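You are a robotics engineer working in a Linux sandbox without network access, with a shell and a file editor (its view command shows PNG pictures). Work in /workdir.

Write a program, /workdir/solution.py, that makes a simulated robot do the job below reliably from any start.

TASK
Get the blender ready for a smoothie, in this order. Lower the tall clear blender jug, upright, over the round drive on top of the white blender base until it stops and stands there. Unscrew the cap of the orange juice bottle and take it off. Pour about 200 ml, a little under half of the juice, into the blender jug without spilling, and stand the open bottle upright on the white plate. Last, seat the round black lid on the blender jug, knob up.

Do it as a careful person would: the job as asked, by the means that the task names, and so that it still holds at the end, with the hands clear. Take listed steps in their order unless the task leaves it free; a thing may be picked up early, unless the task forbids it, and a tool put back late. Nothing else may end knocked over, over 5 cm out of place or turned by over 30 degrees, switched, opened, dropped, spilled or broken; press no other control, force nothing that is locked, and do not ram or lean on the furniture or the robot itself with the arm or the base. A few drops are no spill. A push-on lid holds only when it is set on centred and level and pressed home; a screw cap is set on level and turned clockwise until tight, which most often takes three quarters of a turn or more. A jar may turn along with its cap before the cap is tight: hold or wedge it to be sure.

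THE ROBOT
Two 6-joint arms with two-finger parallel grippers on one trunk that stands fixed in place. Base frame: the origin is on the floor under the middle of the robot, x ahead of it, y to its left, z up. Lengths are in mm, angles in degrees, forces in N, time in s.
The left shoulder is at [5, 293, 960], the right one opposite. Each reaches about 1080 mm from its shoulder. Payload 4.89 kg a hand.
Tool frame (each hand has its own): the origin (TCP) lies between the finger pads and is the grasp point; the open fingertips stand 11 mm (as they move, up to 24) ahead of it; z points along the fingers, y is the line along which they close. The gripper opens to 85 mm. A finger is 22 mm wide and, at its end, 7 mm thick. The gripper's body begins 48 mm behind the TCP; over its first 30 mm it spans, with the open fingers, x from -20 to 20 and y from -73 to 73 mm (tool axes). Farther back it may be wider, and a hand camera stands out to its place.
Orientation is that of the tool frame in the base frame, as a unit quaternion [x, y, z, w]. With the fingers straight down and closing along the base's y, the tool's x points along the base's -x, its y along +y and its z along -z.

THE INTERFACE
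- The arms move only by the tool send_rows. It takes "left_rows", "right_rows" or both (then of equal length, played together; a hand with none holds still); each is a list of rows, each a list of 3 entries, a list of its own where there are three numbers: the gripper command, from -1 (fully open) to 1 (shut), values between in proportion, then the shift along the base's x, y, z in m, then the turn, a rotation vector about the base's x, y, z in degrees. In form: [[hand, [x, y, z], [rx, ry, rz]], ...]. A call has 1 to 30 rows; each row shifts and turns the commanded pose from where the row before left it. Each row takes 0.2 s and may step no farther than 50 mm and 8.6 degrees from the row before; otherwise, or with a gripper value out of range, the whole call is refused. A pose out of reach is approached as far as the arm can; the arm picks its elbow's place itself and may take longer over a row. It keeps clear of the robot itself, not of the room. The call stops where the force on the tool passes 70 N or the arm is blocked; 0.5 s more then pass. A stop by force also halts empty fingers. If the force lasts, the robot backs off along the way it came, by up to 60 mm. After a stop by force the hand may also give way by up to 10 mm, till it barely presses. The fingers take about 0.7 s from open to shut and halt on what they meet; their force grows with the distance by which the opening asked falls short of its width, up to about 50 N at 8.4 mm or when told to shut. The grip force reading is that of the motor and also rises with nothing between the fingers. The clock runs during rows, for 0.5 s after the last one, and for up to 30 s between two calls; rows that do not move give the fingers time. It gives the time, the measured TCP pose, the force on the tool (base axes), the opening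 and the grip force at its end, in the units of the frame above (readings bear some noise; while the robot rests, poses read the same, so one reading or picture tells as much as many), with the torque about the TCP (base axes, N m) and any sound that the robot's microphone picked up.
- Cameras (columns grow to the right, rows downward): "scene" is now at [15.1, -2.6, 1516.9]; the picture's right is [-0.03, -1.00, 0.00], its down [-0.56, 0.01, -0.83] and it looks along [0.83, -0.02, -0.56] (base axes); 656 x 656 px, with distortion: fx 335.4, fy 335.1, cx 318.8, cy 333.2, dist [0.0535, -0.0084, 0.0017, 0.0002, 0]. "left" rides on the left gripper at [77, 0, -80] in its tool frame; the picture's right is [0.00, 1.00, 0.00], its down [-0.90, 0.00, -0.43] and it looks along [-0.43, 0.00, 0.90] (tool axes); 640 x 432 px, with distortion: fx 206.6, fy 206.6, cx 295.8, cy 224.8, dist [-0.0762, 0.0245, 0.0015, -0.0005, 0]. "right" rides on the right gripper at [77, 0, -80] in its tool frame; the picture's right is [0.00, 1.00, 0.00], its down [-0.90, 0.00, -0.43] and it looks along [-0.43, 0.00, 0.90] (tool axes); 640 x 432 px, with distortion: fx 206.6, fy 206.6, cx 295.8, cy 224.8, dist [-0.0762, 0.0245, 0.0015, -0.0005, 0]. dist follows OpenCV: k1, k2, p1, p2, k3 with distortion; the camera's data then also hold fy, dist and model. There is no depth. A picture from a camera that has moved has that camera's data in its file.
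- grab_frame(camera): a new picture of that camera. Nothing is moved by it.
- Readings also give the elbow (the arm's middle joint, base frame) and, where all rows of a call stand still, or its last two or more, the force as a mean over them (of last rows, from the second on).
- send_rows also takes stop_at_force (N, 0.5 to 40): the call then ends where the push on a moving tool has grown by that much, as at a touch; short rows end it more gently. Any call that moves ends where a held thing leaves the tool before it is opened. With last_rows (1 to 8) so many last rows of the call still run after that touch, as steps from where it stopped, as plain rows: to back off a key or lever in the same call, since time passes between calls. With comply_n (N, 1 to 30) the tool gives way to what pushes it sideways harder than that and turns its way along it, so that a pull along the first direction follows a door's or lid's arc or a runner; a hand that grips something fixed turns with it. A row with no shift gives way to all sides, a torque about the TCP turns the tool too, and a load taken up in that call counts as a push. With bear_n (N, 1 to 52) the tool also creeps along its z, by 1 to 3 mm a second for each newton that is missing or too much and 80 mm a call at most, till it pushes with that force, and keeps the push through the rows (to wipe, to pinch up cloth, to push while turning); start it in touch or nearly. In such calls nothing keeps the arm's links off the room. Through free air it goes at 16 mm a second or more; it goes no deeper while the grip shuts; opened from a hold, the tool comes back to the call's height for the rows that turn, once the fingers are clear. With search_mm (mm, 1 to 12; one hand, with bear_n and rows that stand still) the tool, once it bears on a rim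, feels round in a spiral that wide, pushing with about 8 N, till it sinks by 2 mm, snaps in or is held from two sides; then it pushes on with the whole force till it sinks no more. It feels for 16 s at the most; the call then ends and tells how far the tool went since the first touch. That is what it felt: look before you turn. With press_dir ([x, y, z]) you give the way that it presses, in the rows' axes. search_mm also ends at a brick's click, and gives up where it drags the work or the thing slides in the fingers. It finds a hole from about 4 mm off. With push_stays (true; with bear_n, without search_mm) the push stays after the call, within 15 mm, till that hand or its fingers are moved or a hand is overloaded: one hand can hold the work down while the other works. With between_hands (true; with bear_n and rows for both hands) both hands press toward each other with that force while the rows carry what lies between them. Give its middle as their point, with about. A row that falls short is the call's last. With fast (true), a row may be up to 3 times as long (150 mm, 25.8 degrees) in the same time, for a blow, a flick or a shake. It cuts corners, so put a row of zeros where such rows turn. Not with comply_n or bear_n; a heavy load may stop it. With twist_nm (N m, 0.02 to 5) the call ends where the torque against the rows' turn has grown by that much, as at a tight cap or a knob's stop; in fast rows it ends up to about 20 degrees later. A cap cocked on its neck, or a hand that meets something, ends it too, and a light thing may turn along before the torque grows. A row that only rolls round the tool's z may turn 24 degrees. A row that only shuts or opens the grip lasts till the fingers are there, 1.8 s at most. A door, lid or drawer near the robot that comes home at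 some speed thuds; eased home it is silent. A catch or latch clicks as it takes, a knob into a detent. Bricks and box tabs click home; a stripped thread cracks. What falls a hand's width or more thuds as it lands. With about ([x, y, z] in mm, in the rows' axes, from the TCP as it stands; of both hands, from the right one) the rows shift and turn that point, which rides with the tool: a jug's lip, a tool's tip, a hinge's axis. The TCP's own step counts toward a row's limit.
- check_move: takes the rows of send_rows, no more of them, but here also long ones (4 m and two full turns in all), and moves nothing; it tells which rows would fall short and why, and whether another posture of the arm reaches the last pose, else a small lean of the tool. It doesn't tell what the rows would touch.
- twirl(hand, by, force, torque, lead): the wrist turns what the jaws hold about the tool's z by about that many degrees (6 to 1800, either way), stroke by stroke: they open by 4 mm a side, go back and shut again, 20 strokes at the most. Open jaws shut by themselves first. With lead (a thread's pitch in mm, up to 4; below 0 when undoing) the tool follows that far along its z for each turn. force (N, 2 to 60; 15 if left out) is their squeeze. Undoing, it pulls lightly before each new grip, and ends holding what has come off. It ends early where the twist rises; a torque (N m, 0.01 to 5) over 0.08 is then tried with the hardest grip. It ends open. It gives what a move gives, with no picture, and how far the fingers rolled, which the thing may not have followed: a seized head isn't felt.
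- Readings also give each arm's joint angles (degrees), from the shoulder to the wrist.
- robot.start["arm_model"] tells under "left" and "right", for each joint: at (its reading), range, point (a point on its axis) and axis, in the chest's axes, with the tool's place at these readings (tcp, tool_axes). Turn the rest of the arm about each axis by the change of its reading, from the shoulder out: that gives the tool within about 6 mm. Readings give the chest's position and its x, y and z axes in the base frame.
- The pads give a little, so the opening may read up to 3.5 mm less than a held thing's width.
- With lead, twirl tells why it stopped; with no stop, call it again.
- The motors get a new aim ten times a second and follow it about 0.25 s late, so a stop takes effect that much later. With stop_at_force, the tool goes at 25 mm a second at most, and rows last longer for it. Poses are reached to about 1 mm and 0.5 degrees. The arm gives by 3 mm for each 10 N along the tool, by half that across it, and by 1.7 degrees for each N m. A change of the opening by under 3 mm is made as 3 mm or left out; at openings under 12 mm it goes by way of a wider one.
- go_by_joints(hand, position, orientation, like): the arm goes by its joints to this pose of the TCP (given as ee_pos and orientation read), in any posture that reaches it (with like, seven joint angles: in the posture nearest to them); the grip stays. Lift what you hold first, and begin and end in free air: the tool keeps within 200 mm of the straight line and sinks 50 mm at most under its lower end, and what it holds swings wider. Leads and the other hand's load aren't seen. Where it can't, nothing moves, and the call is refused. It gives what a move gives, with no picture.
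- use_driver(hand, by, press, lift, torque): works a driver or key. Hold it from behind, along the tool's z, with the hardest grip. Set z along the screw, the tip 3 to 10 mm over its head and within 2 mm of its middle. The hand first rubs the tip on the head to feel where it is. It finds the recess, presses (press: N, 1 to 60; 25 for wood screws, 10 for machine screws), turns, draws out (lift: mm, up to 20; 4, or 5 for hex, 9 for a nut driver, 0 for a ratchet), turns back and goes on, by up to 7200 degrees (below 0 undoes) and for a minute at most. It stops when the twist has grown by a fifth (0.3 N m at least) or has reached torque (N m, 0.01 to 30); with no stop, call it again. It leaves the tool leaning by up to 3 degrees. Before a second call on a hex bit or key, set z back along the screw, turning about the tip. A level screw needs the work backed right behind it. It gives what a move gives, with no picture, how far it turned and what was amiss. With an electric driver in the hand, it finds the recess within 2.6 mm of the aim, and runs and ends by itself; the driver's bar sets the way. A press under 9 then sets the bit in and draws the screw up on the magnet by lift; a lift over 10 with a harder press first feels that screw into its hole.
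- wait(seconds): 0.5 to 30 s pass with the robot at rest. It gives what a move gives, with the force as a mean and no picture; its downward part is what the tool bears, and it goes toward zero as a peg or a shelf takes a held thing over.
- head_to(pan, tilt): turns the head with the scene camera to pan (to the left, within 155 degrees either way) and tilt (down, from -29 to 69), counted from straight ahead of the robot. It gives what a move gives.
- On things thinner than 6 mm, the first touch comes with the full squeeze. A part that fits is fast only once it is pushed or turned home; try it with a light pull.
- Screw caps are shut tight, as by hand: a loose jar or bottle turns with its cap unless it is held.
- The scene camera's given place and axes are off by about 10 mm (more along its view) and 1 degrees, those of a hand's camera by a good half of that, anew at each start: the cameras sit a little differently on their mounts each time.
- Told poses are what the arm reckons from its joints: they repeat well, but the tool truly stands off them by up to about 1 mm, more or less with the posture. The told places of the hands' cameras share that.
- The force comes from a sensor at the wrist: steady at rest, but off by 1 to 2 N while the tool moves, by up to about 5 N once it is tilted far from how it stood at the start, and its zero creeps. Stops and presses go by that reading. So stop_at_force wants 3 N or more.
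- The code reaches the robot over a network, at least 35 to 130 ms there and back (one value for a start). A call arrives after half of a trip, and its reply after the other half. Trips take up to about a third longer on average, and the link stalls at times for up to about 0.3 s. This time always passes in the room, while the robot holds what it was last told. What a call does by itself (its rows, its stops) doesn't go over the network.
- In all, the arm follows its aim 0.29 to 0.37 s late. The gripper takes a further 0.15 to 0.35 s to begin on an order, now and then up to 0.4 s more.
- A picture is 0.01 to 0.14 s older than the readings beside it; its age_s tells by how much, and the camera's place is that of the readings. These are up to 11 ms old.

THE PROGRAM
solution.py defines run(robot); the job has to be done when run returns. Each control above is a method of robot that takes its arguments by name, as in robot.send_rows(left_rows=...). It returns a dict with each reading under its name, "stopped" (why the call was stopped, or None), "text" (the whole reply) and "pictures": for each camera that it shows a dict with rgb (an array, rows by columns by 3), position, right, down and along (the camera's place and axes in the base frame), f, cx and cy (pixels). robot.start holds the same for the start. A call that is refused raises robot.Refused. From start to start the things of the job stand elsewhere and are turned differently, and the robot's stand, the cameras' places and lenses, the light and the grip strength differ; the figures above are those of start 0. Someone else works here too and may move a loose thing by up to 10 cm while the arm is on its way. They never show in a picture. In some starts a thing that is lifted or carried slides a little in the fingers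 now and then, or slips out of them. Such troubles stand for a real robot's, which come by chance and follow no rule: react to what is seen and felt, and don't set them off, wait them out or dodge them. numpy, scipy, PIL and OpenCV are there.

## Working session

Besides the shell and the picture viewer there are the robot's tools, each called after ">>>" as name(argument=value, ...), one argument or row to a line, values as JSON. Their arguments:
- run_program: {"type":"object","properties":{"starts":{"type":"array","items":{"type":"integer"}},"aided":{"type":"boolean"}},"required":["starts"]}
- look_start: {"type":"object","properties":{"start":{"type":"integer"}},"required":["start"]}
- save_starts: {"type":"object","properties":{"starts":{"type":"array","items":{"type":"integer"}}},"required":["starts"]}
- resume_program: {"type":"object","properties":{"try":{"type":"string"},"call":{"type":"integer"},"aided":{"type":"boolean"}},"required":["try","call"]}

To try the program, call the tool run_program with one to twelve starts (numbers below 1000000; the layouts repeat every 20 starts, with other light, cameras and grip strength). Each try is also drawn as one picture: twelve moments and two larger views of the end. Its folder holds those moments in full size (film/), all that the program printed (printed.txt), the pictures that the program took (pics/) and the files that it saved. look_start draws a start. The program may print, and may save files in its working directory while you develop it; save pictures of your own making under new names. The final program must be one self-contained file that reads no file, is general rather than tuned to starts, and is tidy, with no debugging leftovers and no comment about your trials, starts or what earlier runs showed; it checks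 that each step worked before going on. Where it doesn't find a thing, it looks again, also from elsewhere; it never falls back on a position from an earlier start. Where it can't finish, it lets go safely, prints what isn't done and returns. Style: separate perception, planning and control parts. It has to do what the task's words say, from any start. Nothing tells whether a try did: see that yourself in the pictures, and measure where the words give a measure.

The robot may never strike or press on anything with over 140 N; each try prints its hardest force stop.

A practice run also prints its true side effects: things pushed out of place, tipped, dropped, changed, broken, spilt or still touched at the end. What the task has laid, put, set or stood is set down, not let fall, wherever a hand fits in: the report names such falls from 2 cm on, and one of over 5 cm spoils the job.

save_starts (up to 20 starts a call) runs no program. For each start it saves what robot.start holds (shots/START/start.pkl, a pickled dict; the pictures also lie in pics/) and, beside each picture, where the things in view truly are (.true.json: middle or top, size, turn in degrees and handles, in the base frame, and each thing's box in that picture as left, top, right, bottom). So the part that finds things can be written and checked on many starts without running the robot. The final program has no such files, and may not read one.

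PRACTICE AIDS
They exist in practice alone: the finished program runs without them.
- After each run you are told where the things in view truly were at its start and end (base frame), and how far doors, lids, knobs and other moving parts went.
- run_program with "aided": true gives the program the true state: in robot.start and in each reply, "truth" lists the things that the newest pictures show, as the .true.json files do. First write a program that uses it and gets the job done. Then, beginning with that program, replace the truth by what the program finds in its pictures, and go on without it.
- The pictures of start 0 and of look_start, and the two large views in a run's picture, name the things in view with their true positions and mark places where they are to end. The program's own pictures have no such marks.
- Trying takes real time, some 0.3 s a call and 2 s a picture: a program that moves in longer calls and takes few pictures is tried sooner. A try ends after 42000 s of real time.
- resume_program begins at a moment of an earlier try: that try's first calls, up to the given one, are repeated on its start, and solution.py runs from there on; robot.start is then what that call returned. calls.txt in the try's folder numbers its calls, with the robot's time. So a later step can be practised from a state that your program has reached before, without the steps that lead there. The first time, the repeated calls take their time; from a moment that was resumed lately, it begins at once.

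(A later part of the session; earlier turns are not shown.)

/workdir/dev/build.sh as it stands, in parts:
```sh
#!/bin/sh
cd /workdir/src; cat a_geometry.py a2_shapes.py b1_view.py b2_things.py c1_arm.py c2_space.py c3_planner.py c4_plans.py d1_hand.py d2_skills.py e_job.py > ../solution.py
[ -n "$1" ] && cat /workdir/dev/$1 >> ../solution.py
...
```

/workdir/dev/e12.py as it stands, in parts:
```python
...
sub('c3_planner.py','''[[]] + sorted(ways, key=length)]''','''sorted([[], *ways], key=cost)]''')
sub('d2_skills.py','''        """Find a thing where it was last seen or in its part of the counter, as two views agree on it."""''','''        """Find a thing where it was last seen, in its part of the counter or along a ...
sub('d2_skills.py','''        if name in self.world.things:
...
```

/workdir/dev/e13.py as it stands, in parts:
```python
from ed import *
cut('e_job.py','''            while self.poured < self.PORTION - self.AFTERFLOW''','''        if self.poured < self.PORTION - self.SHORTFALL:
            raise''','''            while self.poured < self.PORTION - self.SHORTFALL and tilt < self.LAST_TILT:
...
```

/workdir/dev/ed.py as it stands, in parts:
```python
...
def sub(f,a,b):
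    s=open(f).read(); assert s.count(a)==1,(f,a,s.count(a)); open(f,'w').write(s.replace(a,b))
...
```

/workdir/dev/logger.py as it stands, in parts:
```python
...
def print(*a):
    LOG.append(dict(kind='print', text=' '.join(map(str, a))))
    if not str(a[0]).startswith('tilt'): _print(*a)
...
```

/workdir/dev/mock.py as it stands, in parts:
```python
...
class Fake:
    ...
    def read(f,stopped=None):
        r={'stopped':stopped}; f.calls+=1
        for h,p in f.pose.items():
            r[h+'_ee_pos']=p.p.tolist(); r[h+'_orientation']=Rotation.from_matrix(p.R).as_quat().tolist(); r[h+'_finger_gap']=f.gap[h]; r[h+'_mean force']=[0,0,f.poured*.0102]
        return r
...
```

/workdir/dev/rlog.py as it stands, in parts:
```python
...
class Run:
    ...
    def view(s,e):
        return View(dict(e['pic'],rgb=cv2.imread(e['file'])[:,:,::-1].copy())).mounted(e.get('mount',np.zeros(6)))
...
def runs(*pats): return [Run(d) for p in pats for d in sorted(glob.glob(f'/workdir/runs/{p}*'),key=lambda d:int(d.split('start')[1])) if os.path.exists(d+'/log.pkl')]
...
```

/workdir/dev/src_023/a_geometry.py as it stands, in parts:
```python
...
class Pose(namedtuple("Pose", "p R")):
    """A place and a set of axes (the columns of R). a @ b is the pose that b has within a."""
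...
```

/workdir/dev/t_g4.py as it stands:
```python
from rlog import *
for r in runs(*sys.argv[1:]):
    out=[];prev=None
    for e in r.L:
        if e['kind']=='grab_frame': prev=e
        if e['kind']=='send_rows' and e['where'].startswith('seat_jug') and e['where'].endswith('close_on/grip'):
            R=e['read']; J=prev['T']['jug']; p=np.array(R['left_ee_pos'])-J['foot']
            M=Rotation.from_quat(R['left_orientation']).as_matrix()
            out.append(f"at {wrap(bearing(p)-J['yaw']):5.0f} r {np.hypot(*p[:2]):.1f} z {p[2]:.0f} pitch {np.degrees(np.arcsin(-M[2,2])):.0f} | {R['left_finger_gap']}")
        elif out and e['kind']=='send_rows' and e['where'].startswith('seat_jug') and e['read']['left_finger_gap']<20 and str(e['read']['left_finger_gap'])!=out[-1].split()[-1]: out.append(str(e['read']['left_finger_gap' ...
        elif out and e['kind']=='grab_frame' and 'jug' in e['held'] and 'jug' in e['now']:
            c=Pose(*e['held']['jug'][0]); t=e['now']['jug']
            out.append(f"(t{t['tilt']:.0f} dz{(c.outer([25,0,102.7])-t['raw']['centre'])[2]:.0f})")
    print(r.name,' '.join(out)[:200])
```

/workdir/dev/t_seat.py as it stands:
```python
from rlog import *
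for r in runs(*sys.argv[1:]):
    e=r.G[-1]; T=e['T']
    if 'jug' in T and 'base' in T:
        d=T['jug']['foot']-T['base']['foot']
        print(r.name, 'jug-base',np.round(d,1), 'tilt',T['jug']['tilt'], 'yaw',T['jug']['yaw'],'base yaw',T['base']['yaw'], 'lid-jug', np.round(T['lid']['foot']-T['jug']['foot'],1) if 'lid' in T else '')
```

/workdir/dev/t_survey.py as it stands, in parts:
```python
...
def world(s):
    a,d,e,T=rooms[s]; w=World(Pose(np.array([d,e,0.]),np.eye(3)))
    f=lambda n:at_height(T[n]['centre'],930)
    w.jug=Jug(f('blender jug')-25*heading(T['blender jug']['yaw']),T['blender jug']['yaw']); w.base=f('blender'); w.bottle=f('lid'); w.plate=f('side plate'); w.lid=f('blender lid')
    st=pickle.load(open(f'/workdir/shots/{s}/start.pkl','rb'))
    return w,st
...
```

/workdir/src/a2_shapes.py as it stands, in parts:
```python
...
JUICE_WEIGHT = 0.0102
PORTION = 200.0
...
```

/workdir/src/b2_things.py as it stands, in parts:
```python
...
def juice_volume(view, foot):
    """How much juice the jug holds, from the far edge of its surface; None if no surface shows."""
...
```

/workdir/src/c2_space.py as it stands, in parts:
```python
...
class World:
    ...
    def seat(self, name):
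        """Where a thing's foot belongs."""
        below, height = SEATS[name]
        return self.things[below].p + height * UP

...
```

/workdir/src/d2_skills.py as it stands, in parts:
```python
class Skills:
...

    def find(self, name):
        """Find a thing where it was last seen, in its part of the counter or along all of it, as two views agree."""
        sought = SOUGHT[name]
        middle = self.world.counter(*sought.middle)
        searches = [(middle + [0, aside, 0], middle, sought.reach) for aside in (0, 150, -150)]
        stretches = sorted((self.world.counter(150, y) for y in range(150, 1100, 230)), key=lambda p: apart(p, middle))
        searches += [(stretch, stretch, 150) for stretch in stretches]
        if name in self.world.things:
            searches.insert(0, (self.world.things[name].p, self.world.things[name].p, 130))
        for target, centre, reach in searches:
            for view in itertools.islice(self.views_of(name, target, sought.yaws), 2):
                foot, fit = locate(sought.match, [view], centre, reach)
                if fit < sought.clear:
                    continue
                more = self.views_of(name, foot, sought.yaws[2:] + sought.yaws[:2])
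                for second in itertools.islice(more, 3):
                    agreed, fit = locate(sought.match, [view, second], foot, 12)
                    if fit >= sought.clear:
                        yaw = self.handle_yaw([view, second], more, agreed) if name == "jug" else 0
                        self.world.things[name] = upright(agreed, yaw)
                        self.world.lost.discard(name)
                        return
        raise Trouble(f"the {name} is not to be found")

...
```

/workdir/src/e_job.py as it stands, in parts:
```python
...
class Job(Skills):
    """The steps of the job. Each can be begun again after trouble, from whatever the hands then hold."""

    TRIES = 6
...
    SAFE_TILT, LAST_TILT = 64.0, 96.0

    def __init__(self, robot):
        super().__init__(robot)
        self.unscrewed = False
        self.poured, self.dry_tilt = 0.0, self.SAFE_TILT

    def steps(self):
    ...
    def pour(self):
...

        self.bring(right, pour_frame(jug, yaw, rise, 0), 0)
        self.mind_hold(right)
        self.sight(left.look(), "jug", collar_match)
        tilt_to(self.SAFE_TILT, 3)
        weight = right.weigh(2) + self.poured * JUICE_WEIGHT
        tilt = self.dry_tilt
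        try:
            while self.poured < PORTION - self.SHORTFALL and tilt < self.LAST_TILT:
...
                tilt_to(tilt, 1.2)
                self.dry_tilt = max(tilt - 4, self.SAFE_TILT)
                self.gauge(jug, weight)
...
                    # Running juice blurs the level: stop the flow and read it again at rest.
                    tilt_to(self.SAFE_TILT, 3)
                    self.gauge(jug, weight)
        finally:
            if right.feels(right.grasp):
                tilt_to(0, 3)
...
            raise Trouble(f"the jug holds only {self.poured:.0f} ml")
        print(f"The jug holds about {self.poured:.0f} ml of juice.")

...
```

>>> run_program(
  starts=[267,338,36,215,412,4,13,9],
  aided=true,
)

```text
start 267: the program ran to its end; ended at 500 s after 284 calls; force stops 0; side effects: none; picture: runs/031_start267/film.png
truly, at the start (base frame, mm): blender jug middle [494.0, 87.0, 1033.0], turned -80.0 degrees; blender middle [826.0, 50.0, 1005.0], turned -79.0 degrees; orange juice bottle middle [456.0, -249.0, 1029.0], turned 95.0 degrees; side plate middle [534.0, -479.0, 940.0], turned 15.0 degrees; blender lid middle [516.0, 347.0, 949.0], turned -74.0 degrees; lid middle [456.0, -249.0, 1123.0], turned 95.0 degrees
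truly, at the end (base frame, mm): blender jug middle [849.0, 39.0, 1183.0], turned -27.0 degrees; blender middle [826.0, 50.0, 1005.0], turned -79.0 degrees; orange juice bottle middle [537.0, -480.0, 1035.0], turned 65.0 degrees; side plate middle [534.0, -479.0, 940.0], turned 15.0 degrees; blender lid middle [826.0, 49.0, 1292.0], turned -114.0 degrees; air fryer timer dial middle [568.0, 675.0, 1160.0], turned to 0.0 degrees (shut 0.0, open 270.0); cereal beaker middle [510.0, 520.0, 985.0], turned 90.0 degrees; sandwich press switch middle [619.0, 210.0, 958.0], turned to -7.0 degrees (shut -7.0, open 7.0); sandwich press plate middle [733.0, 320.0, 1023.0], turned to -0.0 degrees (shut 0.0, open 100.0)
truly, parts that move: air fryer timer dial turns from 0 (shut) to 270 (open) degrees: 0 at the start, 0 to 0 on the way, 0 at the end; sandwich press switch turns from -7 (shut) to 7 (open) degrees: -7 at the start, -7 to -7 on the way, -7 at the end; bread bin lid turns from 0 (shut) to 78 (open) degrees: -0 at the start, -0 to -0 on the way, -0 at the end; blender speed dial turns from 0 (shut) to 120 (open) degrees: 0 at the start, 0 to 0 on the way, 0 at the end; sandwich press plate turns from 0 (shut) to 100 (open) degrees: -0 at the start, -0 to -0 on the way, -0 at the end; blender drive turns from 0 (shut) to 180 (open) degrees: 0 at the start, 0 to 0 on the way, -0 at the end; air fryer basket slides from 0 (shut) to 195 (open) mm: 0 at the start, 0 to 0 on the way, 0 at the end
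The jug holds about 196 ml of juice.
The blender is ready.

start 338: the program ran to its end; ended at 475 s after 275 calls; force stops 0; side effects: none; picture: runs/031_start338/film.png
truly, at the start (base frame, mm): blender jug middle [503.0, 91.0, 1033.0], turned 47.0 degrees; blender middle [720.0, -20.0, 1005.0], turned -90.0 degrees; orange juice bottle middle [506.0, -124.0, 1029.0], turned 115.0 degrees; side plate middle [522.0, -372.0, 940.0], turned 96.0 degrees; blender lid middle [507.0, 362.0, 949.0], turned 171.0 degrees; lid middle [506.0, -124.0, 1123.0], turned 115.0 degrees; blender speed dial middle [627.0, -20.0, 1015.0], turned to 0.0 degrees (shut 0.0, open 120.0)
truly, at the end (base frame, mm): blender jug middle [744.0, -12.0, 1183.0], turned 20.0 degrees; blender middle [720.0, -20.0, 1005.0], turned -90.0 degrees; orange juice bottle middle [526.0, -373.0, 1035.0], turned 75.0 degrees; side plate middle [522.0, -372.0, 940.0], turned 96.0 degrees; blender lid middle [719.0, -21.0, 1292.0], turned 121.0 degrees; sandwich press switch middle [619.0, 260.0, 958.0], turned to -7.0 degrees (shut -7.0, open 7.0); cereal beaker middle [510.0, 570.0, 985.0], turned 90.0 degrees; bread bin lid middle [735.0, -370.0, 1046.0], turned to -0.0 degrees (shut 0.0, open 78.0); sandwich press plate middle [733.0, 370.0, 1023.0], turned to -0.0 degrees (shut 0.0, open 100.0)
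truly, parts that move: blender speed dial turns from 0 (shut) to 120 (open) degrees: 0 at the start, 0 to 0 on the way, 0 at the end; sandwich press switch turns from -7 (shut) to 7 (open) degrees: -7 at the start, -7 to -7 on the way, -7 at the end; blender drive turns from 0 (shut) to 180 (open) degrees: 0 at the start, 0 to 0 on the way, -0 at the end; bread bin lid turns from 0 (shut) to 78 (open) degrees: -0 at the start, -0 to -0 on the way, -0 at the end; sandwich press plate turns from 0 (shut) to 100 (open) degrees: -0 at the start, -0 to -0 on the way, -0 at the end; air fryer timer dial turns from 0 (shut) to 270 (open) degrees: 0 at the start, 0 to 0 on the way, 0 at the end; air fryer basket slides from 0 (shut) to 195 (open) mm: 0 at the start, 0 to 0 on the way, 0 at the end
The jug holds about 213 ml of juice.
The blender is ready.

start 36: the program ran to its end; ended at 484 s after 278 calls; force stops 0; side effects: none; picture: runs/031_start36/film.png
truly, at the start (base frame, mm): blender jug middle [509.0, 76.0, 1033.0], turned 4.0 degrees; blender middle [875.0, 96.0, 1005.0], turned 160.0 degrees; orange juice bottle middle [496.0, -147.0, 1029.0], turned -126.0 degrees; side plate middle [512.0, -327.0, 940.0], turned -99.0 degrees; blender lid middle [495.0, 328.0, 949.0], turned 106.0 degrees; lid middle [496.0, -147.0, 1123.0], turned -126.0 degrees
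truly, at the end (base frame, mm): blender jug middle [899.0, 89.0, 1183.0], turned -17.0 degrees; blender middle [875.0, 96.0, 1005.0], turned 160.0 degrees; orange juice bottle middle [518.0, -329.0, 1035.0], turned -155.0 degrees; side plate middle [512.0, -327.0, 940.0], turned -99.0 degrees; blender lid middle [877.0, 97.0, 1292.0], turned 75.0 degrees; sandwich press switch middle [619.0, 260.0, 958.0], turned to -7.0 degrees (shut -7.0, open 7.0); cereal beaker middle [510.0, 570.0, 985.0], turned 90.0 degrees; bread bin lid middle [735.0, -370.0, 1046.0], turned to -0.0 degrees (shut 0.0, open 78.0); sandwich press plate middle [733.0, 370.0, 1023.0], turned to -0.0 degrees (shut 0.0, open 100.0)
truly, parts that move: sandwich press switch turns from -7 (shut) to 7 (open) degrees: -7 at the start, -7 to -7 on the way, -7 at the end; bread bin lid turns from 0 (shut) to 78 (open) degrees: -0 at the start, -0 to -0 on the way, -0 at the end; sandwich press plate turns from 0 (shut) to 100 (open) degrees: -0 at the start, -0 to -0 on the way, -0 at the end; blender drive turns from 0 (shut) to 180 (open) degrees: -0 at the start, -0 to -0 on the way, -0 at the end; blender speed dial turns from 0 (shut) to 120 (open) degrees: 0 at the start, 0 to 0 on the way, 0 at the end; cereal cupboard right door turns from 0 (shut) to 100 (open) degrees: 0 at the start, 0 to 0 on the way, 0 at the end; air fryer timer dial turns from 0 (shut) to 270 (open) degrees: 0 at the start, 0 to 0 on the way, 0 at the end
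The jug holds about 203 ml of juice.
The blender is ready.

start 215: the program ran to its end; ended at 481 s after 272 calls; force stops 0; side effects: none; picture: runs/031_start215/film.png
truly, at the start (base frame, mm): blender jug middle [582.0, 181.0, 1033.0], turned 85.0 degrees; blender middle [770.0, -20.0, 1005.0], turned -90.0 degrees; orange juice bottle middle [572.0, -138.0, 1029.0], turned -19.0 degrees; side plate middle [589.0, -410.0, 940.0], turned 87.0 degrees; blender lid middle [538.0, 437.0, 949.0], turned -90.0 degrees; lid middle [572.0, -138.0, 1123.0], turned -19.0 degrees
truly, at the end (base frame, mm): blender jug middle [780.0, 2.0, 1183.0], turned 66.0 degrees; blender middle [770.0, -20.0, 1005.0], turned -90.0 degrees; orange juice bottle middle [593.0, -411.0, 1035.0], turned -59.0 degrees; side plate middle [589.0, -410.0, 940.0], turned 87.0 degrees; blender lid middle [771.0, -20.0, 1292.0], turned -151.0 degrees; sandwich press switch middle [669.0, 260.0, 958.0], turned to -7.0 degrees (shut -7.0, open 7.0); cereal beaker middle [560.0, 570.0, 985.0], turned 90.0 degrees; bread bin lid middle [785.0, -370.0, 1046.0], turned to -0.0 degrees (shut 0.0, open 78.0); sandwich press plate middle [783.0, 370.0, 1023.0], turned to -0.0 degrees (shut 0.0, open 100.0)
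truly, parts that move: sandwich press switch turns from -7 (shut) to 7 (open) degrees: -7 at the start, -7 to -7 on the way, -7 at the end; blender drive turns from 0 (shut) to 180 (open) degrees: 0 at the start, 0 to 0 on the way, -0 at the end; bread bin lid turns from 0 (shut) to 78 (open) degrees: -0 at the start, -0 to -0 on the way, -0 at the end; blender speed dial turns from 0 (shut) to 120 (open) degrees: 0 at the start, 0 to 0 on the way, 0 at the end; sandwich press plate turns from 0 (shut) to 100 (open) degrees: -0 at the start, -0 to -0 on the way, -0 at the end; air fryer timer dial turns from 0 (shut) to 270 (open) degrees: 0 at the start, 0 to 0 on the way, 0 at the end; air fryer basket slides from 0 (shut) to 195 (open) mm: 0 at the start, 0 to 0 on the way, 0 at the end; air fryer temperature dial turns from 0 (shut) to 270 (open) degrees: 0 at the start, 0 to 0 on the way, 0 at the end
The jug holds about 218 ml of juice.
The blender is ready.

start 412: the program ran to its end; ended at 493 s after 289 calls; force stops 0; side effects: none; picture: runs/031_start412/film.png
truly, at the start (base frame, mm): blender jug middle [580.0, 95.0, 1033.0], turned 90.0 degrees; blender middle [760.0, -20.0, 1005.0], turned -82.0 degrees; orange juice bottle middle [520.0, -237.0, 1029.0], turned 132.0 degrees; side plate middle [573.0, -478.0, 940.0], turned -101.0 degrees; blender lid middle [566.0, 365.0, 949.0], turned 114.0 degrees; lid middle [520.0, -237.0, 1123.0], turned 132.0 degrees
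truly, at the end (base frame, mm): blender jug middle [774.0, 1.0, 1183.0], turned 59.0 degrees; blender middle [760.0, -20.0, 1005.0], turned -82.0 degrees; orange juice bottle middle [576.0, -481.0, 1035.0], turned 111.0 degrees; side plate middle [573.0, -478.0, 940.0], turned -101.0 degrees; blender lid middle [763.0, -20.0, 1292.0], turned 79.0 degrees; air fryer timer dial middle [618.0, 675.0, 1160.0], turned to 0.0 degrees (shut 0.0, open 270.0); cereal beaker middle [560.0, 520.0, 985.0], turned 90.0 degrees; blender speed dial middle [668.0, -33.0, 1015.0], turned to 0.0 degrees (shut 0.0, open 120.0); sandwich press switch middle [669.0, 210.0, 958.0], turned to -7.0 degrees (shut -7.0, open 7.0); sandwich press plate middle [783.0, 320.0, 1023.0], turned to -0.0 degrees (shut 0.0, open 100.0)
truly, parts that move: air fryer timer dial turns from 0 (shut) to 270 (open) degrees: 0 at the start, 0 to 0 on the way, 0 at the end; sandwich press plate turns from 0 (shut) to 100 (open) degrees: -0 at the start, -0 to -0 on the way, -0 at the end; blender drive turns from 0 (shut) to 180 (open) degrees: 0 at the start, 0 to 0 on the way, -0 at the end; blender speed dial turns from 0 (shut) to 120 (open) degrees: 0 at the start, 0 to 0 on the way, 0 at the end; bread bin lid turns from 0 (shut) to 78 (open) degrees: -0 at the start, -0 to -0 on the way, -0 at the end; sandwich press switch turns from -7 (shut) to 7 (open) degrees: -7 at the start, -7 to -7 on the way, -7 at the end; bakeware cupboard left door turns from 0 (shut) to 100 (open) degrees: 0 at the start, 0 to 0 on the way, 0 at the end; air fryer basket slides from 0 (shut) to 195 (open) mm: 0 at the start, 0 to 0 on the way, 0 at the end
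The jug holds about 208 ml of juice.
The blender is ready.

start 4: the program ran to its end; ended at 633 s after 429 calls; force stops 0; side effects: none; picture: runs/031_start4/film.png
truly, at the start (base frame, mm): blender jug middle [580.0, 145.0, 1033.0], turned 90.0 degrees; blender middle [884.0, 95.0, 1005.0], turned -92.0 degrees; orange juice bottle middle [564.0, -41.0, 1029.0], turned -162.0 degrees; side plate middle [577.0, -352.0, 940.0], turned 5.0 degrees; blender lid middle [542.0, 421.0, 949.0], turned 94.0 degrees; lid middle [564.0, -41.0, 1123.0], turned -162.0 degrees
truly, at the end (base frame, mm): blender jug middle [876.0, 73.0, 1183.0], turned 55.0 degrees; blender middle [884.0, 95.0, 1005.0], turned -92.0 degrees; orange juice bottle middle [579.0, -353.0, 1035.0], turned 168.0 degrees; side plate middle [577.0, -352.0, 940.0], turned 5.0 degrees; blender lid middle [542.0, 421.0, 949.0], turned 94.0 degrees; sandwich press switch middle [669.0, 260.0, 958.0], turned to -7.0 degrees (shut -7.0, open 7.0); lid middle [552.0, 164.0, 938.0], turned 63.0 degrees; cereal beaker middle [560.0, 570.0, 985.0], turned 90.0 degrees; bread bin lid middle [785.0, -370.0, 1046.0], turned to -0.0 degrees (shut 0.0, open 78.0); sandwich press plate middle [783.0, 370.0, 1023.0], turned to -0.0 degrees (shut 0.0, open 100.0)
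truly, parts that move: sandwich press plate turns from 0 (shut) to 100 (open) degrees: -0 at the start, -0 to -0 on the way, -0 at the end; bread bin lid turns from 0 (shut) to 78 (open) degrees: -0 at the start, -0 to -0 on the way, -0 at the end; sandwich press switch turns from -7 (shut) to 7 (open) degrees: -7 at the start, -7 to -7 on the way, -7 at the end; blender speed dial turns from 0 (shut) to 120 (open) degrees: 0 at the start, 0 to 0 on the way, 0 at the end; blender drive turns from 0 (shut) to 180 (open) degrees: 0 at the start, 0 to 0 on the way, 0 at the end; bakeware cupboard left door turns from 0 (shut) to 100 (open) degrees: 0 at the start, 0 to 0 on the way, 0 at the end; air fryer timer dial turns from 0 (shut) to 270 (open) degrees: 0 at the start, 0 to 0 on the way, 0 at the end; air fryer temperature dial turns from 0 (shut) to 270 (open) degrees: 0 at the start, 0 to 0 on the way, 0 at the end
The jug holds about 232 ml of juice.
Trying again: there is no clear way to seat the jug.
Trying again: the jug slipped out of the left hand.
Trying again: the jug is not to be found.
Trying again: the jug is not to be found.
Trying again: the jug is not to be found.
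Giving up: the jug is not to be found. Not done: seat the lid on the jug.

start 13: the program ran to its end; ended at 501 s after 290 calls; force stops 0; side effects: none; picture: runs/031_start13/film.png
truly, at the start (base frame, mm): blender jug middle [580.0, 95.0, 1033.0], turned 90.0 degrees; blender middle [766.0, 9.0, 1005.0], turned -101.0 degrees; orange juice bottle middle [514.0, -62.0, 1029.0], turned 73.0 degrees; side plate middle [575.0, -374.0, 940.0], turned -112.0 degrees; blender lid middle [560.0, 275.0, 949.0], turned 90.0 degrees; lid middle [514.0, -62.0, 1123.0], turned 73.0 degrees
truly, at the end (base frame, mm): blender jug middle [753.0, 29.0, 1183.0], turned 123.0 degrees; blender middle [766.0, 9.0, 1005.0], turned -101.0 degrees; orange juice bottle middle [578.0, -375.0, 1035.0], turned 37.0 degrees; side plate middle [575.0, -374.0, 940.0], turned -112.0 degrees; blender lid middle [766.0, 7.0, 1292.0], turned 56.0 degrees; air fryer timer dial middle [618.0, 675.0, 1160.0], turned to 0.0 degrees (shut 0.0, open 270.0); cereal beaker middle [560.0, 520.0, 985.0], turned 90.0 degrees; sandwich press switch middle [669.0, 210.0, 958.0], turned to -7.0 degrees (shut -7.0, open 7.0); sandwich press plate middle [783.0, 320.0, 1023.0], turned to -0.0 degrees (shut 0.0, open 100.0)
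truly, parts that move: air fryer timer dial turns from 0 (shut) to 270 (open) degrees: 0 at the start, 0 to 0 on the way, 0 at the end; sandwich press plate turns from 0 (shut) to 100 (open) degrees: -0 at the start, -0 to -0 on the way, -0 at the end; blender drive turns from 0 (shut) to 180 (open) degrees: 0 at the start, 0 to 0 on the way, -0 at the end; bread bin lid turns from 0 (shut) to 78 (open) degrees: -0 at the start, -0 to -0 on the way, -0 at the end; blender speed dial turns from 0 (shut) to 120 (open) degrees: 0 at the start, 0 to 0 on the way, 0 at the end; sandwich press switch turns from -7 (shut) to 7 (open) degrees: -7 at the start, -7 to -7 on the way, -7 at the end; bakeware cupboard left door turns from 0 (shut) to 100 (open) degrees: 0 at the start, 0 to 0 on the way, 0 at the end
The jug holds about 205 ml of juice.
The blender is ready.

start 9: the program ran to its end; ended at 469 s after 274 calls; force stops 0; side effects: none; picture: runs/031_start9/film.png
truly, at the start (base frame, mm): blender jug middle [512.0, 49.0, 1033.0], turned 7.0 degrees; blender middle [720.0, -101.0, 1005.0], turned -96.0 degrees; orange juice bottle middle [460.0, -98.0, 1029.0], turned 6.0 degrees; side plate middle [541.0, -390.0, 940.0], turned -92.0 degrees; blender lid middle [501.0, 325.0, 949.0], turned -70.0 degrees; lid middle [460.0, -98.0, 1123.0], turned 6.0 degrees
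truly, at the end (base frame, mm): blender jug middle [745.0, -97.0, 1183.0], turned 11.0 degrees; blender middle [720.0, -101.0, 1005.0], turned -96.0 degrees; orange juice bottle middle [545.0, -391.0, 1035.0], turned -34.0 degrees; side plate middle [541.0, -390.0, 940.0], turned -92.0 degrees; blender lid middle [721.0, -102.0, 1292.0], turned -135.0 degrees; air fryer timer dial middle [568.0, 675.0, 1160.0], turned to 0.0 degrees (shut 0.0, open 270.0); cereal beaker middle [510.0, 520.0, 985.0], turned 90.0 degrees; blender speed dial middle [628.0, -91.0, 1015.0], turned to 0.0 degrees (shut 0.0, open 120.0); sandwich press switch middle [619.0, 210.0, 958.0], turned to -7.0 degrees (shut -7.0, open 7.0); sandwich press plate middle [733.0, 320.0, 1023.0], turned to -0.0 degrees (shut 0.0, open 100.0)
truly, parts that move: air fryer timer dial turns from 0 (shut) to 270 (open) degrees: 0 at the start, 0 to 0 on the way, 0 at the end; sandwich press switch turns from -7 (shut) to 7 (open) degrees: -7 at the start, -7 to -7 on the way, -7 at the end; sandwich press plate turns from 0 (shut) to 100 (open) degrees: -0 at the start, -0 to -0 on the way, -0 at the end; blender drive turns from 0 (shut) to 180 (open) degrees: 0 at the start, 0 to 0 on the way, -0 at the end; blender speed dial turns from 0 (shut) to 120 (open) degrees: 0 at the start, 0 to 0 on the way, 0 at the end; bread bin lid turns from 0 (shut) to 78 (open) degrees: -0 at the start, -0 to -0 on the way, -0 at the end; air fryer basket slides from 0 (shut) to 195 (open) mm: 0 at the start, 0 to 0 on the way, 0 at the end
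The jug holds about 201 ml of juice.
The blender is ready.
```

```bash
cd /workdir/dev; python3 rlog.py 031_start4 _forced moves | grep -A200 "031_start4$" | cut -c1-175 | awk '!s[$0]++' | grep -v "look/wait" | head -48; python3 t_seat.py 031
```

```text
== 031_start4
  >> The jug holds about 232 ml of juice.
190 _lid/keep_track/find/views/go/move l [724.5, 94.2, 1371.7] [-0.4, -0.1, -0.2] 85.1  
192 _forced/seat_lid/keep_track/find jug 1 0.79 [-0.8  0.5 -0.3]
193 _lid/keep_track/find/views/go/move l [771.6, 206.9, 1371.7] [-1.1, 1.1, -1.0] 85.1  
195 _forced/seat_lid/keep_track/find jug 2 0.80 [-0.8  0.5 -0.3]
196 rack/find/handle_yaw/views/go/move l [778.9, 55.3, 1334.8] [-0.3, -0.3, -0.5] 85.1  
199 at_jug/take_jug/find/views/go/move l [725.6, 94.5, 1370.9] [0.3, -0.2, 0.0] 85.1  
201 ed/seat_lid/seat_jug/take_jug/find jug 1 0.80 [-0.8  0.5 -0.3]
202 at_jug/take_jug/find/views/go/move l [771.9, 205.8, 1372.3] [-0.8, 0.6, -0.6] 85.1  
204 ed/seat_lid/seat_jug/take_jug/find jug 2 0.80 [-0.5  0.5 -0.3]
205 _jug/find/handle_yaw/views/go/move l [779.3, 56.0, 1335.6] [0.3, -0.3, 0.3] 85.1  
208 seat_lid/seat_jug/take_jug/go/move l [803.1, 65.1, 1338.9] [-0.9, 0.1, -0.8] 85.1  
210 id/seat_jug/take_jug/confirm/sight jug 1 0.67 [-1.6  0.7 -0.3]
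211 ed/seat_lid/seat_jug/take_jug/grip l [803.1, 65.0, 1338.9] [-0.9, 0.5, -0.9] 50.4  
212 ed/seat_lid/seat_jug/take_jug/move l [817.6, 55.6, 1316.2] [-0.6, 0.3, -0.5] 50.4  
213 t_jug/take_jug/reach_in/creep/move l [850.3, 36.4, 1273.5] [-1.0, 0.5, -0.6] 50.4  
215 id/seat_jug/take_jug/confirm/sight bottom 1 0.48 [ 1.2 -0.6 -0.3]
216 id/seat_jug/take_jug/close_on/grip l [850.1, 37.0, 1273.1] [-0.7, 2.0, 1.0] 7.2  
217 /seat_jug/take_jug/lift/shift/move l [850.5, 36.4, 1306.8] [-0.5, 0.4, -10.9] 7.2  
219   held jug centre err [-2.2 15.1 11.8] tilt 10 gap 7.2
  >> Trying again: there is no clear way to seat the jug.
220 ed/seat_lid/put_away/bring/go/move l [764.3, -6.4, 1307.9] [-0.5, 0.9, -0.8] 0.0 stopped in row 6 (left hand): the held thing left the tool; the comman 
  >> Trying again: the jug slipped out of the left hand.
223 at_jug/take_jug/find/views/go/grip l [724.5, 15.7, 1363.3] [-0.2, 0.1, -1.1] 85.1  
224 at_jug/take_jug/find/views/go/move l [685.9, 27.6, 1251.0] [0.2, 0.0, -0.1] 85.1  
226 ed/seat_lid/seat_jug/take_jug/find jug 1 0.24 [  50.7    5.6 -150.3]
227 at_jug/take_jug/find/views/go/move l [740.7, 55.6, 1269.3] [-0.1, 0.3, 0.2] 85.1  
229 ed/seat_lid/seat_jug/take_jug/find jug 1 0.28 [   0.5   -9.7 -150.3]
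230 at_jug/take_jug/find/views/go/move l [535.1, 114.2, 1269.6] [-0.1, 0.4, 0.4] 85.1  
232 ed/seat_lid/seat_jug/take_jug/find jug 1 0.20 [-190.5  277.7 -150.3]
233 at_jug/take_jug/find/views/go/move l [541.5, 141.9, 1269.5] [0.3, -0.3, 0.3] 85.1  
235 ed/seat_lid/seat_jug/take_jug/find jug 1 0.20 [-190.2  262.4 -150.3]
236 at_jug/take_jug/find/views/go/move l [535.9, 264.3, 1269.6] [0.3, 0.0, -0.4] 85.1  
238 ed/seat_lid/seat_jug/take_jug/find jug 1 0.22 [-384.7  359.3 -150.3]
239 at_jug/take_jug/find/views/go/move l [541.4, 292.5, 1269.5] [-0.1, 0.2, -0.2] 85.1  
241 ed/seat_lid/seat_jug/take_jug/find jug 1 0.22 [-363.2  360.1 -150.3]
242 at_jug/take_jug/find/views/go/move l [536.0, -36.2, 1270.0] [0.5, 0.6, -0.1] 85.1  
244 ed/seat_lid/seat_jug/take_jug/find jug 1 0.21 [-187.   308.9 -150.3]
245 at_jug/take_jug/find/views/go/move l [541.2, -7.7, 1269.4] [0.1, 0.2, 0.2] 85.1  
247 ed/seat_lid/seat_jug/take_jug/find jug 1 0.20 [-190.1  296.  -150.3]
248 at_jug/take_jug/find/views/go/move l [555.4, 24.3, 1269.3] [-0.4, 0.1, -0.4] 85.1  
250 ed/seat_lid/seat_jug/take_jug/find jug 1 0.17 [-270.  -164.4 -150.3]
251 at_jug/take_jug/find/views/go/move l [560.9, 52.2, 1269.9] [-0.2, 0.4, -0.3] 85.1  
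253 ed/seat_lid/seat_jug/take_jug/find jug 1 0.19 [-269.7 -159.4 -150.3]
254 at_jug/take_jug/find/views/go/move l [554.6, 254.1, 1269.6] [0.4, 0.0, -0.3] 85.1  
256 ed/seat_lid/seat_jug/take_jug/find jug 1 0.23 [-361.2  350.8 -150.3]
257 at_jug/take_jug/find/views/go/move l [562.3, 282.2, 1269.6] [-0.1, 0.3, -0.4] 85.1  
031_start4 jug-base [-22.3 -42.5 150.3] tilt 0 yaw 55.0 base yaw -92.0 lid-jug [-319.7  368.5 -150.8]
031_start9 jug-base [  0.5  -0.8 150.3] tilt 0 yaw 11.0 base yaw -96.0 lid-jug [  0.5  -0.2 192.2]
031_start13 jug-base [  0.6  -1.  150.3] tilt 0 yaw 123.0 base yaw -101.0 lid-jug [ -0.6  -1.  192.2]
031_start36 jug-base [  0.1   0.3 150.3] tilt 0 yaw -17.0 base yaw 160.0 lid-jug [  1.9   0.7 192.2]
031_start215 jug-base [ -0.2  -0.8 150.3] tilt 0 yaw 66.0 base yaw -90.0 lid-jug [  1.2   0.8 192.2]
031_start267 jug-base [  0.7   0.3 150.3] tilt 0 yaw -27.0 base yaw -79.0 lid-jug [ -0.7  -1.3 192.2]
031_start338 jug-base [  0.5  -0.6 150.3] tilt 0 yaw 20.0 base yaw -90.0 lid-jug [ -1.5  -0.4 192.2]
031_start412 jug-base [  1.1  -0.4 150.3] tilt 0 yaw 59.0 base yaw -82.0 lid-jug [  1.9   0.4 192.2]
```

```bash
cd /workdir/dev && cat > t_pour.py <<'EOF'
from rlog import *
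for r in runs(*sys.argv[1:]):
    out=[];w=None;last=None
    for e in r.L:
        if e['kind']=='print' or not e['where'].startswith('pour'): continue
        if e['kind']=='wait' and 'weigh' in e['where']:
            f=-e['read']['right_mean force'][2]
            if 'gauge' not in e['where']: w=f
            last=(w-f)/JUICE_WEIGHT
        if e['kind']=='grab_frame' and 'gauge' in e['where']:
            c=Pose(*e['held']['bottle'][0]); v=juice_volume(r.view(e),e['things']['jug'][0]) if 'file' in e else -1
            out.append(f"{c.lean:.1f}:{'-' if v is None else round(v)}({last:.0f})")
    print(r.name[4:],' '.join(out))
EOF
python3 t_pour.py 031
```

```text
start4 67.3:-(95) 69.9:-(23) 72.6:-(135) 74.4:-(65) 78.0:32(135) 80.5:75(131) 83.4:140(217) 85.4:160(245) 86.5:210(358) 63.8:232(320)
start9 67.1:-(-51) 70.0:-(-64) 73.1:-(-45) 75.9:-(-95) 79.0:57(-117) 81.7:91(-23) 85.4:183(55) 63.7:201(190)
start13 66.9:-(33) 69.9:-(-26) 73.2:-(11) 75.8:18(20) 79.0:37(48) 82.1:127(124) 83.9:149(166) 85.3:183(194) 64.2:205(211)
start36 67.3:-(-26) 69.9:-(17) 72.8:-(-11) 76.0:-(-22) 79.2:35(40) 81.9:102(81) 84.8:165(142) 85.6:180(159) 63.9:203(248)
start215 67.5:-(46) 70.0:-(-8) 72.9:-(41) 76.1:-(17) 78.5:48(81) 82.2:122(156) 83.9:149(201) 86.0:203(277) 64.1:218(280)
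start267 66.9:-(62) 70.0:-(-16) 73.3:-(-17) 75.8:-(-36) 79.0:37(-20) 82.4:104(70) 84.5:165(72) 85.4:187(149) 64.1:196(269)
start338 67.0:-(16) 69.9:-(34) 73.2:-(47) 75.9:-(11) 79.1:39(57) 81.8:102(120) 84.6:171(163) 85.8:198(204) 64.0:213(222)
start412 67.2:-(-10) 69.7:-(-8) 73.1:-(3) 76.0:-(-4) 79.2:48(38) 81.9:104(80) 84.5:180(109) 63.9:180(183) 85.2:216(142) 64.4:208(219)
```

```bash
cd /workdir/dev && sed -i "s/e\['where'\].startswith('seat_jug')/'seat_jug' in e['where']/g; s/\[:200\]/.replace(' at ','\\\\n      at ')[:420]/" t_g4.py && python3 t_g4.py 031; for n in 267 338 36 215 412 4 13 9; do python3 rlog.py 031_start$n _forced moves | grep -m1 -A9 "take_jug/lift" | grep "lift\|held\|centre_jug" | cut -c1-130 | head -2; done
```

```text
031_start4 at   180 r 65.3 z 192 pitch 50 | 8.3 7.7 (t3 dz5) 7.7 (t1 dz-1) 7.7 (t0 dz-0) 7.7 (t0 dz-1) 7.7 (t0 dz-0)
      at   169 r 66.1 z 193 pitch 50 | 7.2 (t10 dz12)
031_start9 at  -143 r 67.2 z 188 pitch 58 | 6.1 5.8 (t4 dz5) 5.8 (t1 dz-1) 5.8 (t1 dz-0) 5.8 (t1 dz-0) 5.8 (t1 dz0)
      at  -138 r 67.3 z 189 pitch 58 | 6.7 (t3 dz2) 6.7 (t1 dz-0) 6.7 (t0 dz-0) 6.7 (t0 dz-0) 6.7 (t1 dz-0)
031_start13 at   119 r 65.8 z 190 pitch 58 | 7.2 6.7 (t3 dz3) 6.7 (t1 dz1) 6.7 (t1 dz1) 6.7 (t1 dz-1) 6.7 (t1 dz-0)
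      at   125 r 64.1 z 189 pitch 57 | 7.5 6.7 (t3 dz2) 6.7 (t0 dz0) 6.7 (t0 dz0) 6.7 (t0 dz0) 6.7 (t0 dz-0)
031_start36 at   -95 r 66.2 z 196 pitch 42 | 8.1 7.0 (t4 dz4) 6.3 (t4 dz7) 6.3 (t3 dz8) 6.3 (t1 dz6) 6.3 (t1 dz5) 6.3
      at   -92 r 65.5 z 196 pitch 43 | 7.0 6.7 (t3 dz2) 6.7 (t1 dz0) 6.7 (t1 dz1) 6.7 (t1 dz-0) 6.7 (t1 dz-0)
031_start215 at  -176 r 66.9 z 189 pitch 58 | 6.7 5.9 (t3 dz6) 5.9 (t0 dz1) 5.9 (t1 dz1) 5.9 (t1 dz1) 5.9 (t1 dz1)
      at   177 r 65.8 z 189 pitch 58 | 7.6 6.7 (t3 dz15) 6.4 (t1 dz16) 6.4 (t1 dz17) 6.4 (t1 dz17) 6.4 (t1 dz17) 6.4
031_start267 at   -71 r 66.6 z 192 pitch 50 | 7.4 6.6 (t3 dz2) 6.6 (t1 dz-1) 6.6 (t1 dz-1) 6.6 (t1 dz-1) 6.6 (t1 dz-0)
      at   -84 r 67.2 z 192 pitch 51 | 8.2 7.0 (t3 dz1) 7.4 (t0 dz-0) 7.4 (t0 dz0) 7.4 (t0 dz-0) 7.4 (t1 dz0)
031_start338 at  -138 r 65.4 z 189 pitch 58 | 6.8 6.5 (t3 dz3) 6.5 (t1 dz-1) 6.5 (t0 dz-0) 6.5 (t0 dz0) 6.5 (t0 dz-0)
      at  -133 r 65.7 z 188 pitch 58 | 7.5 6.8 (t3 dz2) 6.8 (t1 dz0) 6.8 (t0 dz0) 6.8 (t0 dz0) 6.8 (t0 dz0)
031_start412 at   180 r 65.8 z 189 pitch 58 | 7.5 7.2 (t3 dz3) 7.2 (t1 dz-0) 7.2 (t0 dz-0) 7.2 (t0 dz0) 7.2 (t0 dz0)
      at   169 r 64.8 z 189 pitch 58 | 6.8 (t6 dz6) 6.8 (t1 dz2) 7.2 (t4 dz8) 7.2 (t1 dz2) 7.2 (t1 dz2)
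222 /seat_jug/take_jug/lift/shift/move l [790.5, -6.5, 1306.0] [-0.9, -1.4, -9.6] 7.0  
224   held jug centre err [-0.8  4.9  1.3] tilt 3 gap 7.0
213 /seat_jug/take_jug/lift/shift/move l [702.5, -86.0, 1303.0] [-0.5, 0.2, -11.9] 6.8  
215   held jug centre err [-0.8  4.2  2.4] tilt 3 gap 6.8
216 /seat_jug/take_jug/lift/shift/move l [856.5, 30.9, 1310.2] [0.1, 0.3, -8.7] 6.7  
218   held jug centre err [2.  4.6 2.2] tilt 3 gap 6.7
208 /seat_jug/take_jug/lift/shift/move l [738.3, -79.1, 1303.3] [0.2, 0.8, -10.6] 6.7  
210   held jug centre err [-2.   4.9 15.4] tilt 3 gap 6.7
227 /seat_jug/take_jug/lift/shift/move l [727.5, -79.0, 1303.2] [-0.2, 0.3, -9.1] 6.8  
229   held jug centre err [0.1 7.3 6.5] tilt 6 gap 6.8
217 /seat_jug/take_jug/lift/shift/move l [850.5, 36.4, 1306.8] [-0.5, 0.4, -10.9] 7.2  
219   held jug centre err [-2.2 15.1 11.8] tilt 10 gap 7.2
228 /seat_jug/take_jug/lift/shift/move l [750.6, -53.8, 1303.0] [-0.8, -1.5, -11.5] 6.7  
230   held jug centre err [-0.5  2.8  1.6] tilt 3 gap 6.7
212 /seat_jug/take_jug/lift/shift/move l [684.4, -161.7, 1304.0] [1.2, -0.6, -8.5] 6.7  
214   held jug centre err [-0.3  4.6  2.4] tilt 3 gap 6.7Traceback (most recent call last):
  File "/workdir/dev/rlog.py", line 41, in <module>
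    for r in runs(sys.argv[1]): print('==',r.name); show(r,*sys.argv[2:])
                                                    ~~~~^^^^^^^^^^^^^^^^^
  File "/workdir/dev/rlog.py", line 32, in show
    t=e['grab']['now'].get(OF[e['match'][:-6]]); print(e['grab']['n'],e['where'][-34:],e['match'][:-6],e['n'],f"{e['fit']:.2f}",np.round(e['foot']-t['foot'],1) if t else np.round(e['foot']))
                                                 ~~~~~^^^^^^^^^^^^^^^^^^^^^^^^^^^^^^^^^^^^^^^^^^^^^^^^^^^^^^^^^^^^^^^^^^^^^^^^^^^^^^^^^^^^^^^^^^^^^^^^^^^^^^^^^^^^^^^^^^^^^^^^^^^^^^^^^^^^^^^^
BrokenPipeError: [Errno 32] Broken pipe
Exception ignored on flushing sys.stdout:
BrokenPipeError: [Errno 32] Broken pipe
```

```bash
cd /workdir/dev && python3 - <<'EOF'
from ed import *
sub('e_job.py','AFTERFLOW, SHORTFALL, ML_PER_DEGREE = 22.0, 14.0, 22.0','NEARLY, ENOUGH, ML_PER_DEGREE = PORTION - 55, PORTION - 10, 28.0')
sub('e_job.py','while self.poured < PORTION - self.SHORTFALL and','while self.poured < self.ENOUGH and')
sub('e_job.py','if self.poured > PORTION - self.AFTERFLOW:','if self.poured > self.NEARLY:')
sub('e_job.py','if self.poured < PORTION - self.SHORTFALL:','if self.poured < self.ENOUGH:')
sub('d2_skills.py' if 'def find(self, name)' in open('d2_skills.py').read() else 'd1_hand.py','''        stretches = sorted(''','''        if name == "jug":
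            searches.append((self.world.seat(name), self.world.seat(name), 70))
        stretches = sorted(''')
EOF
grep -n "def pour" -A48 ../src/e_job.py | sed -n 17,50p; grep -n "def find(self" -A14 ../src/d2_skills.py
```

```text
152-
153-        self.bring(right, pour_frame(jug, yaw, rise, 0), 0)
154-        self.mind_hold(right)
155-        self.sight(left.look(), "jug", collar_match)
156-        tilt_to(self.SAFE_TILT, 3)
157-        weight = right.weigh(2) + self.poured * JUICE_WEIGHT
158-        tilt = self.dry_tilt
159-        try:
160-            while self.poured < self.ENOUGH and tilt < self.LAST_TILT:
161-                tilt += np.clip(0.6 * (PORTION - self.poured) / self.ML_PER_DEGREE, 0.5, 3.0)
162-                tilt_to(tilt, 1.2)
163-                self.dry_tilt = max(tilt - 4, self.SAFE_TILT)
164-                self.gauge(jug, weight)
165-                if self.poured > self.NEARLY:
166-                    # Running juice blurs the level: stop the flow and read it again at rest.
167-                    tilt_to(self.SAFE_TILT, 3)
168-                    self.gauge(jug, weight)
169-        finally:
170-            if right.feels(right.grasp):
171-                tilt_to(0, 3)
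172-        if self.poured < self.ENOUGH:
173-            raise Trouble(f"the jug holds only {self.poured:.0f} ml")
174-        print(f"The jug holds about {self.poured:.0f} ml of juice.")
175-
176-    def gauge(self, jug, weight):
177-        """Note how much has been poured: by the level in the jug or, while none shows, by the bottle's weight."""
178-        weighed = (weight - self.right.weigh(1, 2.0)) / JUICE_WEIGHT
179-        seen = juice_volume(self.left.look(), jug)
180-        self.poured = max(weighed, 0.0) if seen is None else seen
181-
182-    def stand_bottle(self):
183-        right, world = self.right, self.world
184-        self.keep_track("plate")
62:    def find(self, name):
63-        """Find a thing where it was last seen, in its part of the counter or along all of it, as two views agree."""
64-        sought = SOUGHT[name]
65-        middle = self.world.counter(*sought.middle)
66-        searches = [(middle + [0, aside, 0], middle, sought.reach) for aside in (0, 150, -150)]
67-        if name == "jug":
68-            searches.append((self.world.seat(name), self.world.seat(name), 70))
69-        stretches = sorted((self.world.counter(150, y) for y in range(150, 1100, 230)), key=lambda p: apart(p, middle))
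70-        searches += [(stretch, stretch, 150) for stretch in stretches]
71-        if name in self.world.things:
72-            searches.insert(0, (self.world.things[name].p, self.world.things[name].p, 130))
73-        for target, centre, reach in searches:
74-            for view in itertools.islice(self.views_of(name, target, sought.yaws), 2):
75-                foot, fit = locate(sought.match, [view], centre, reach)
76-                if fit < sought.clear:
```

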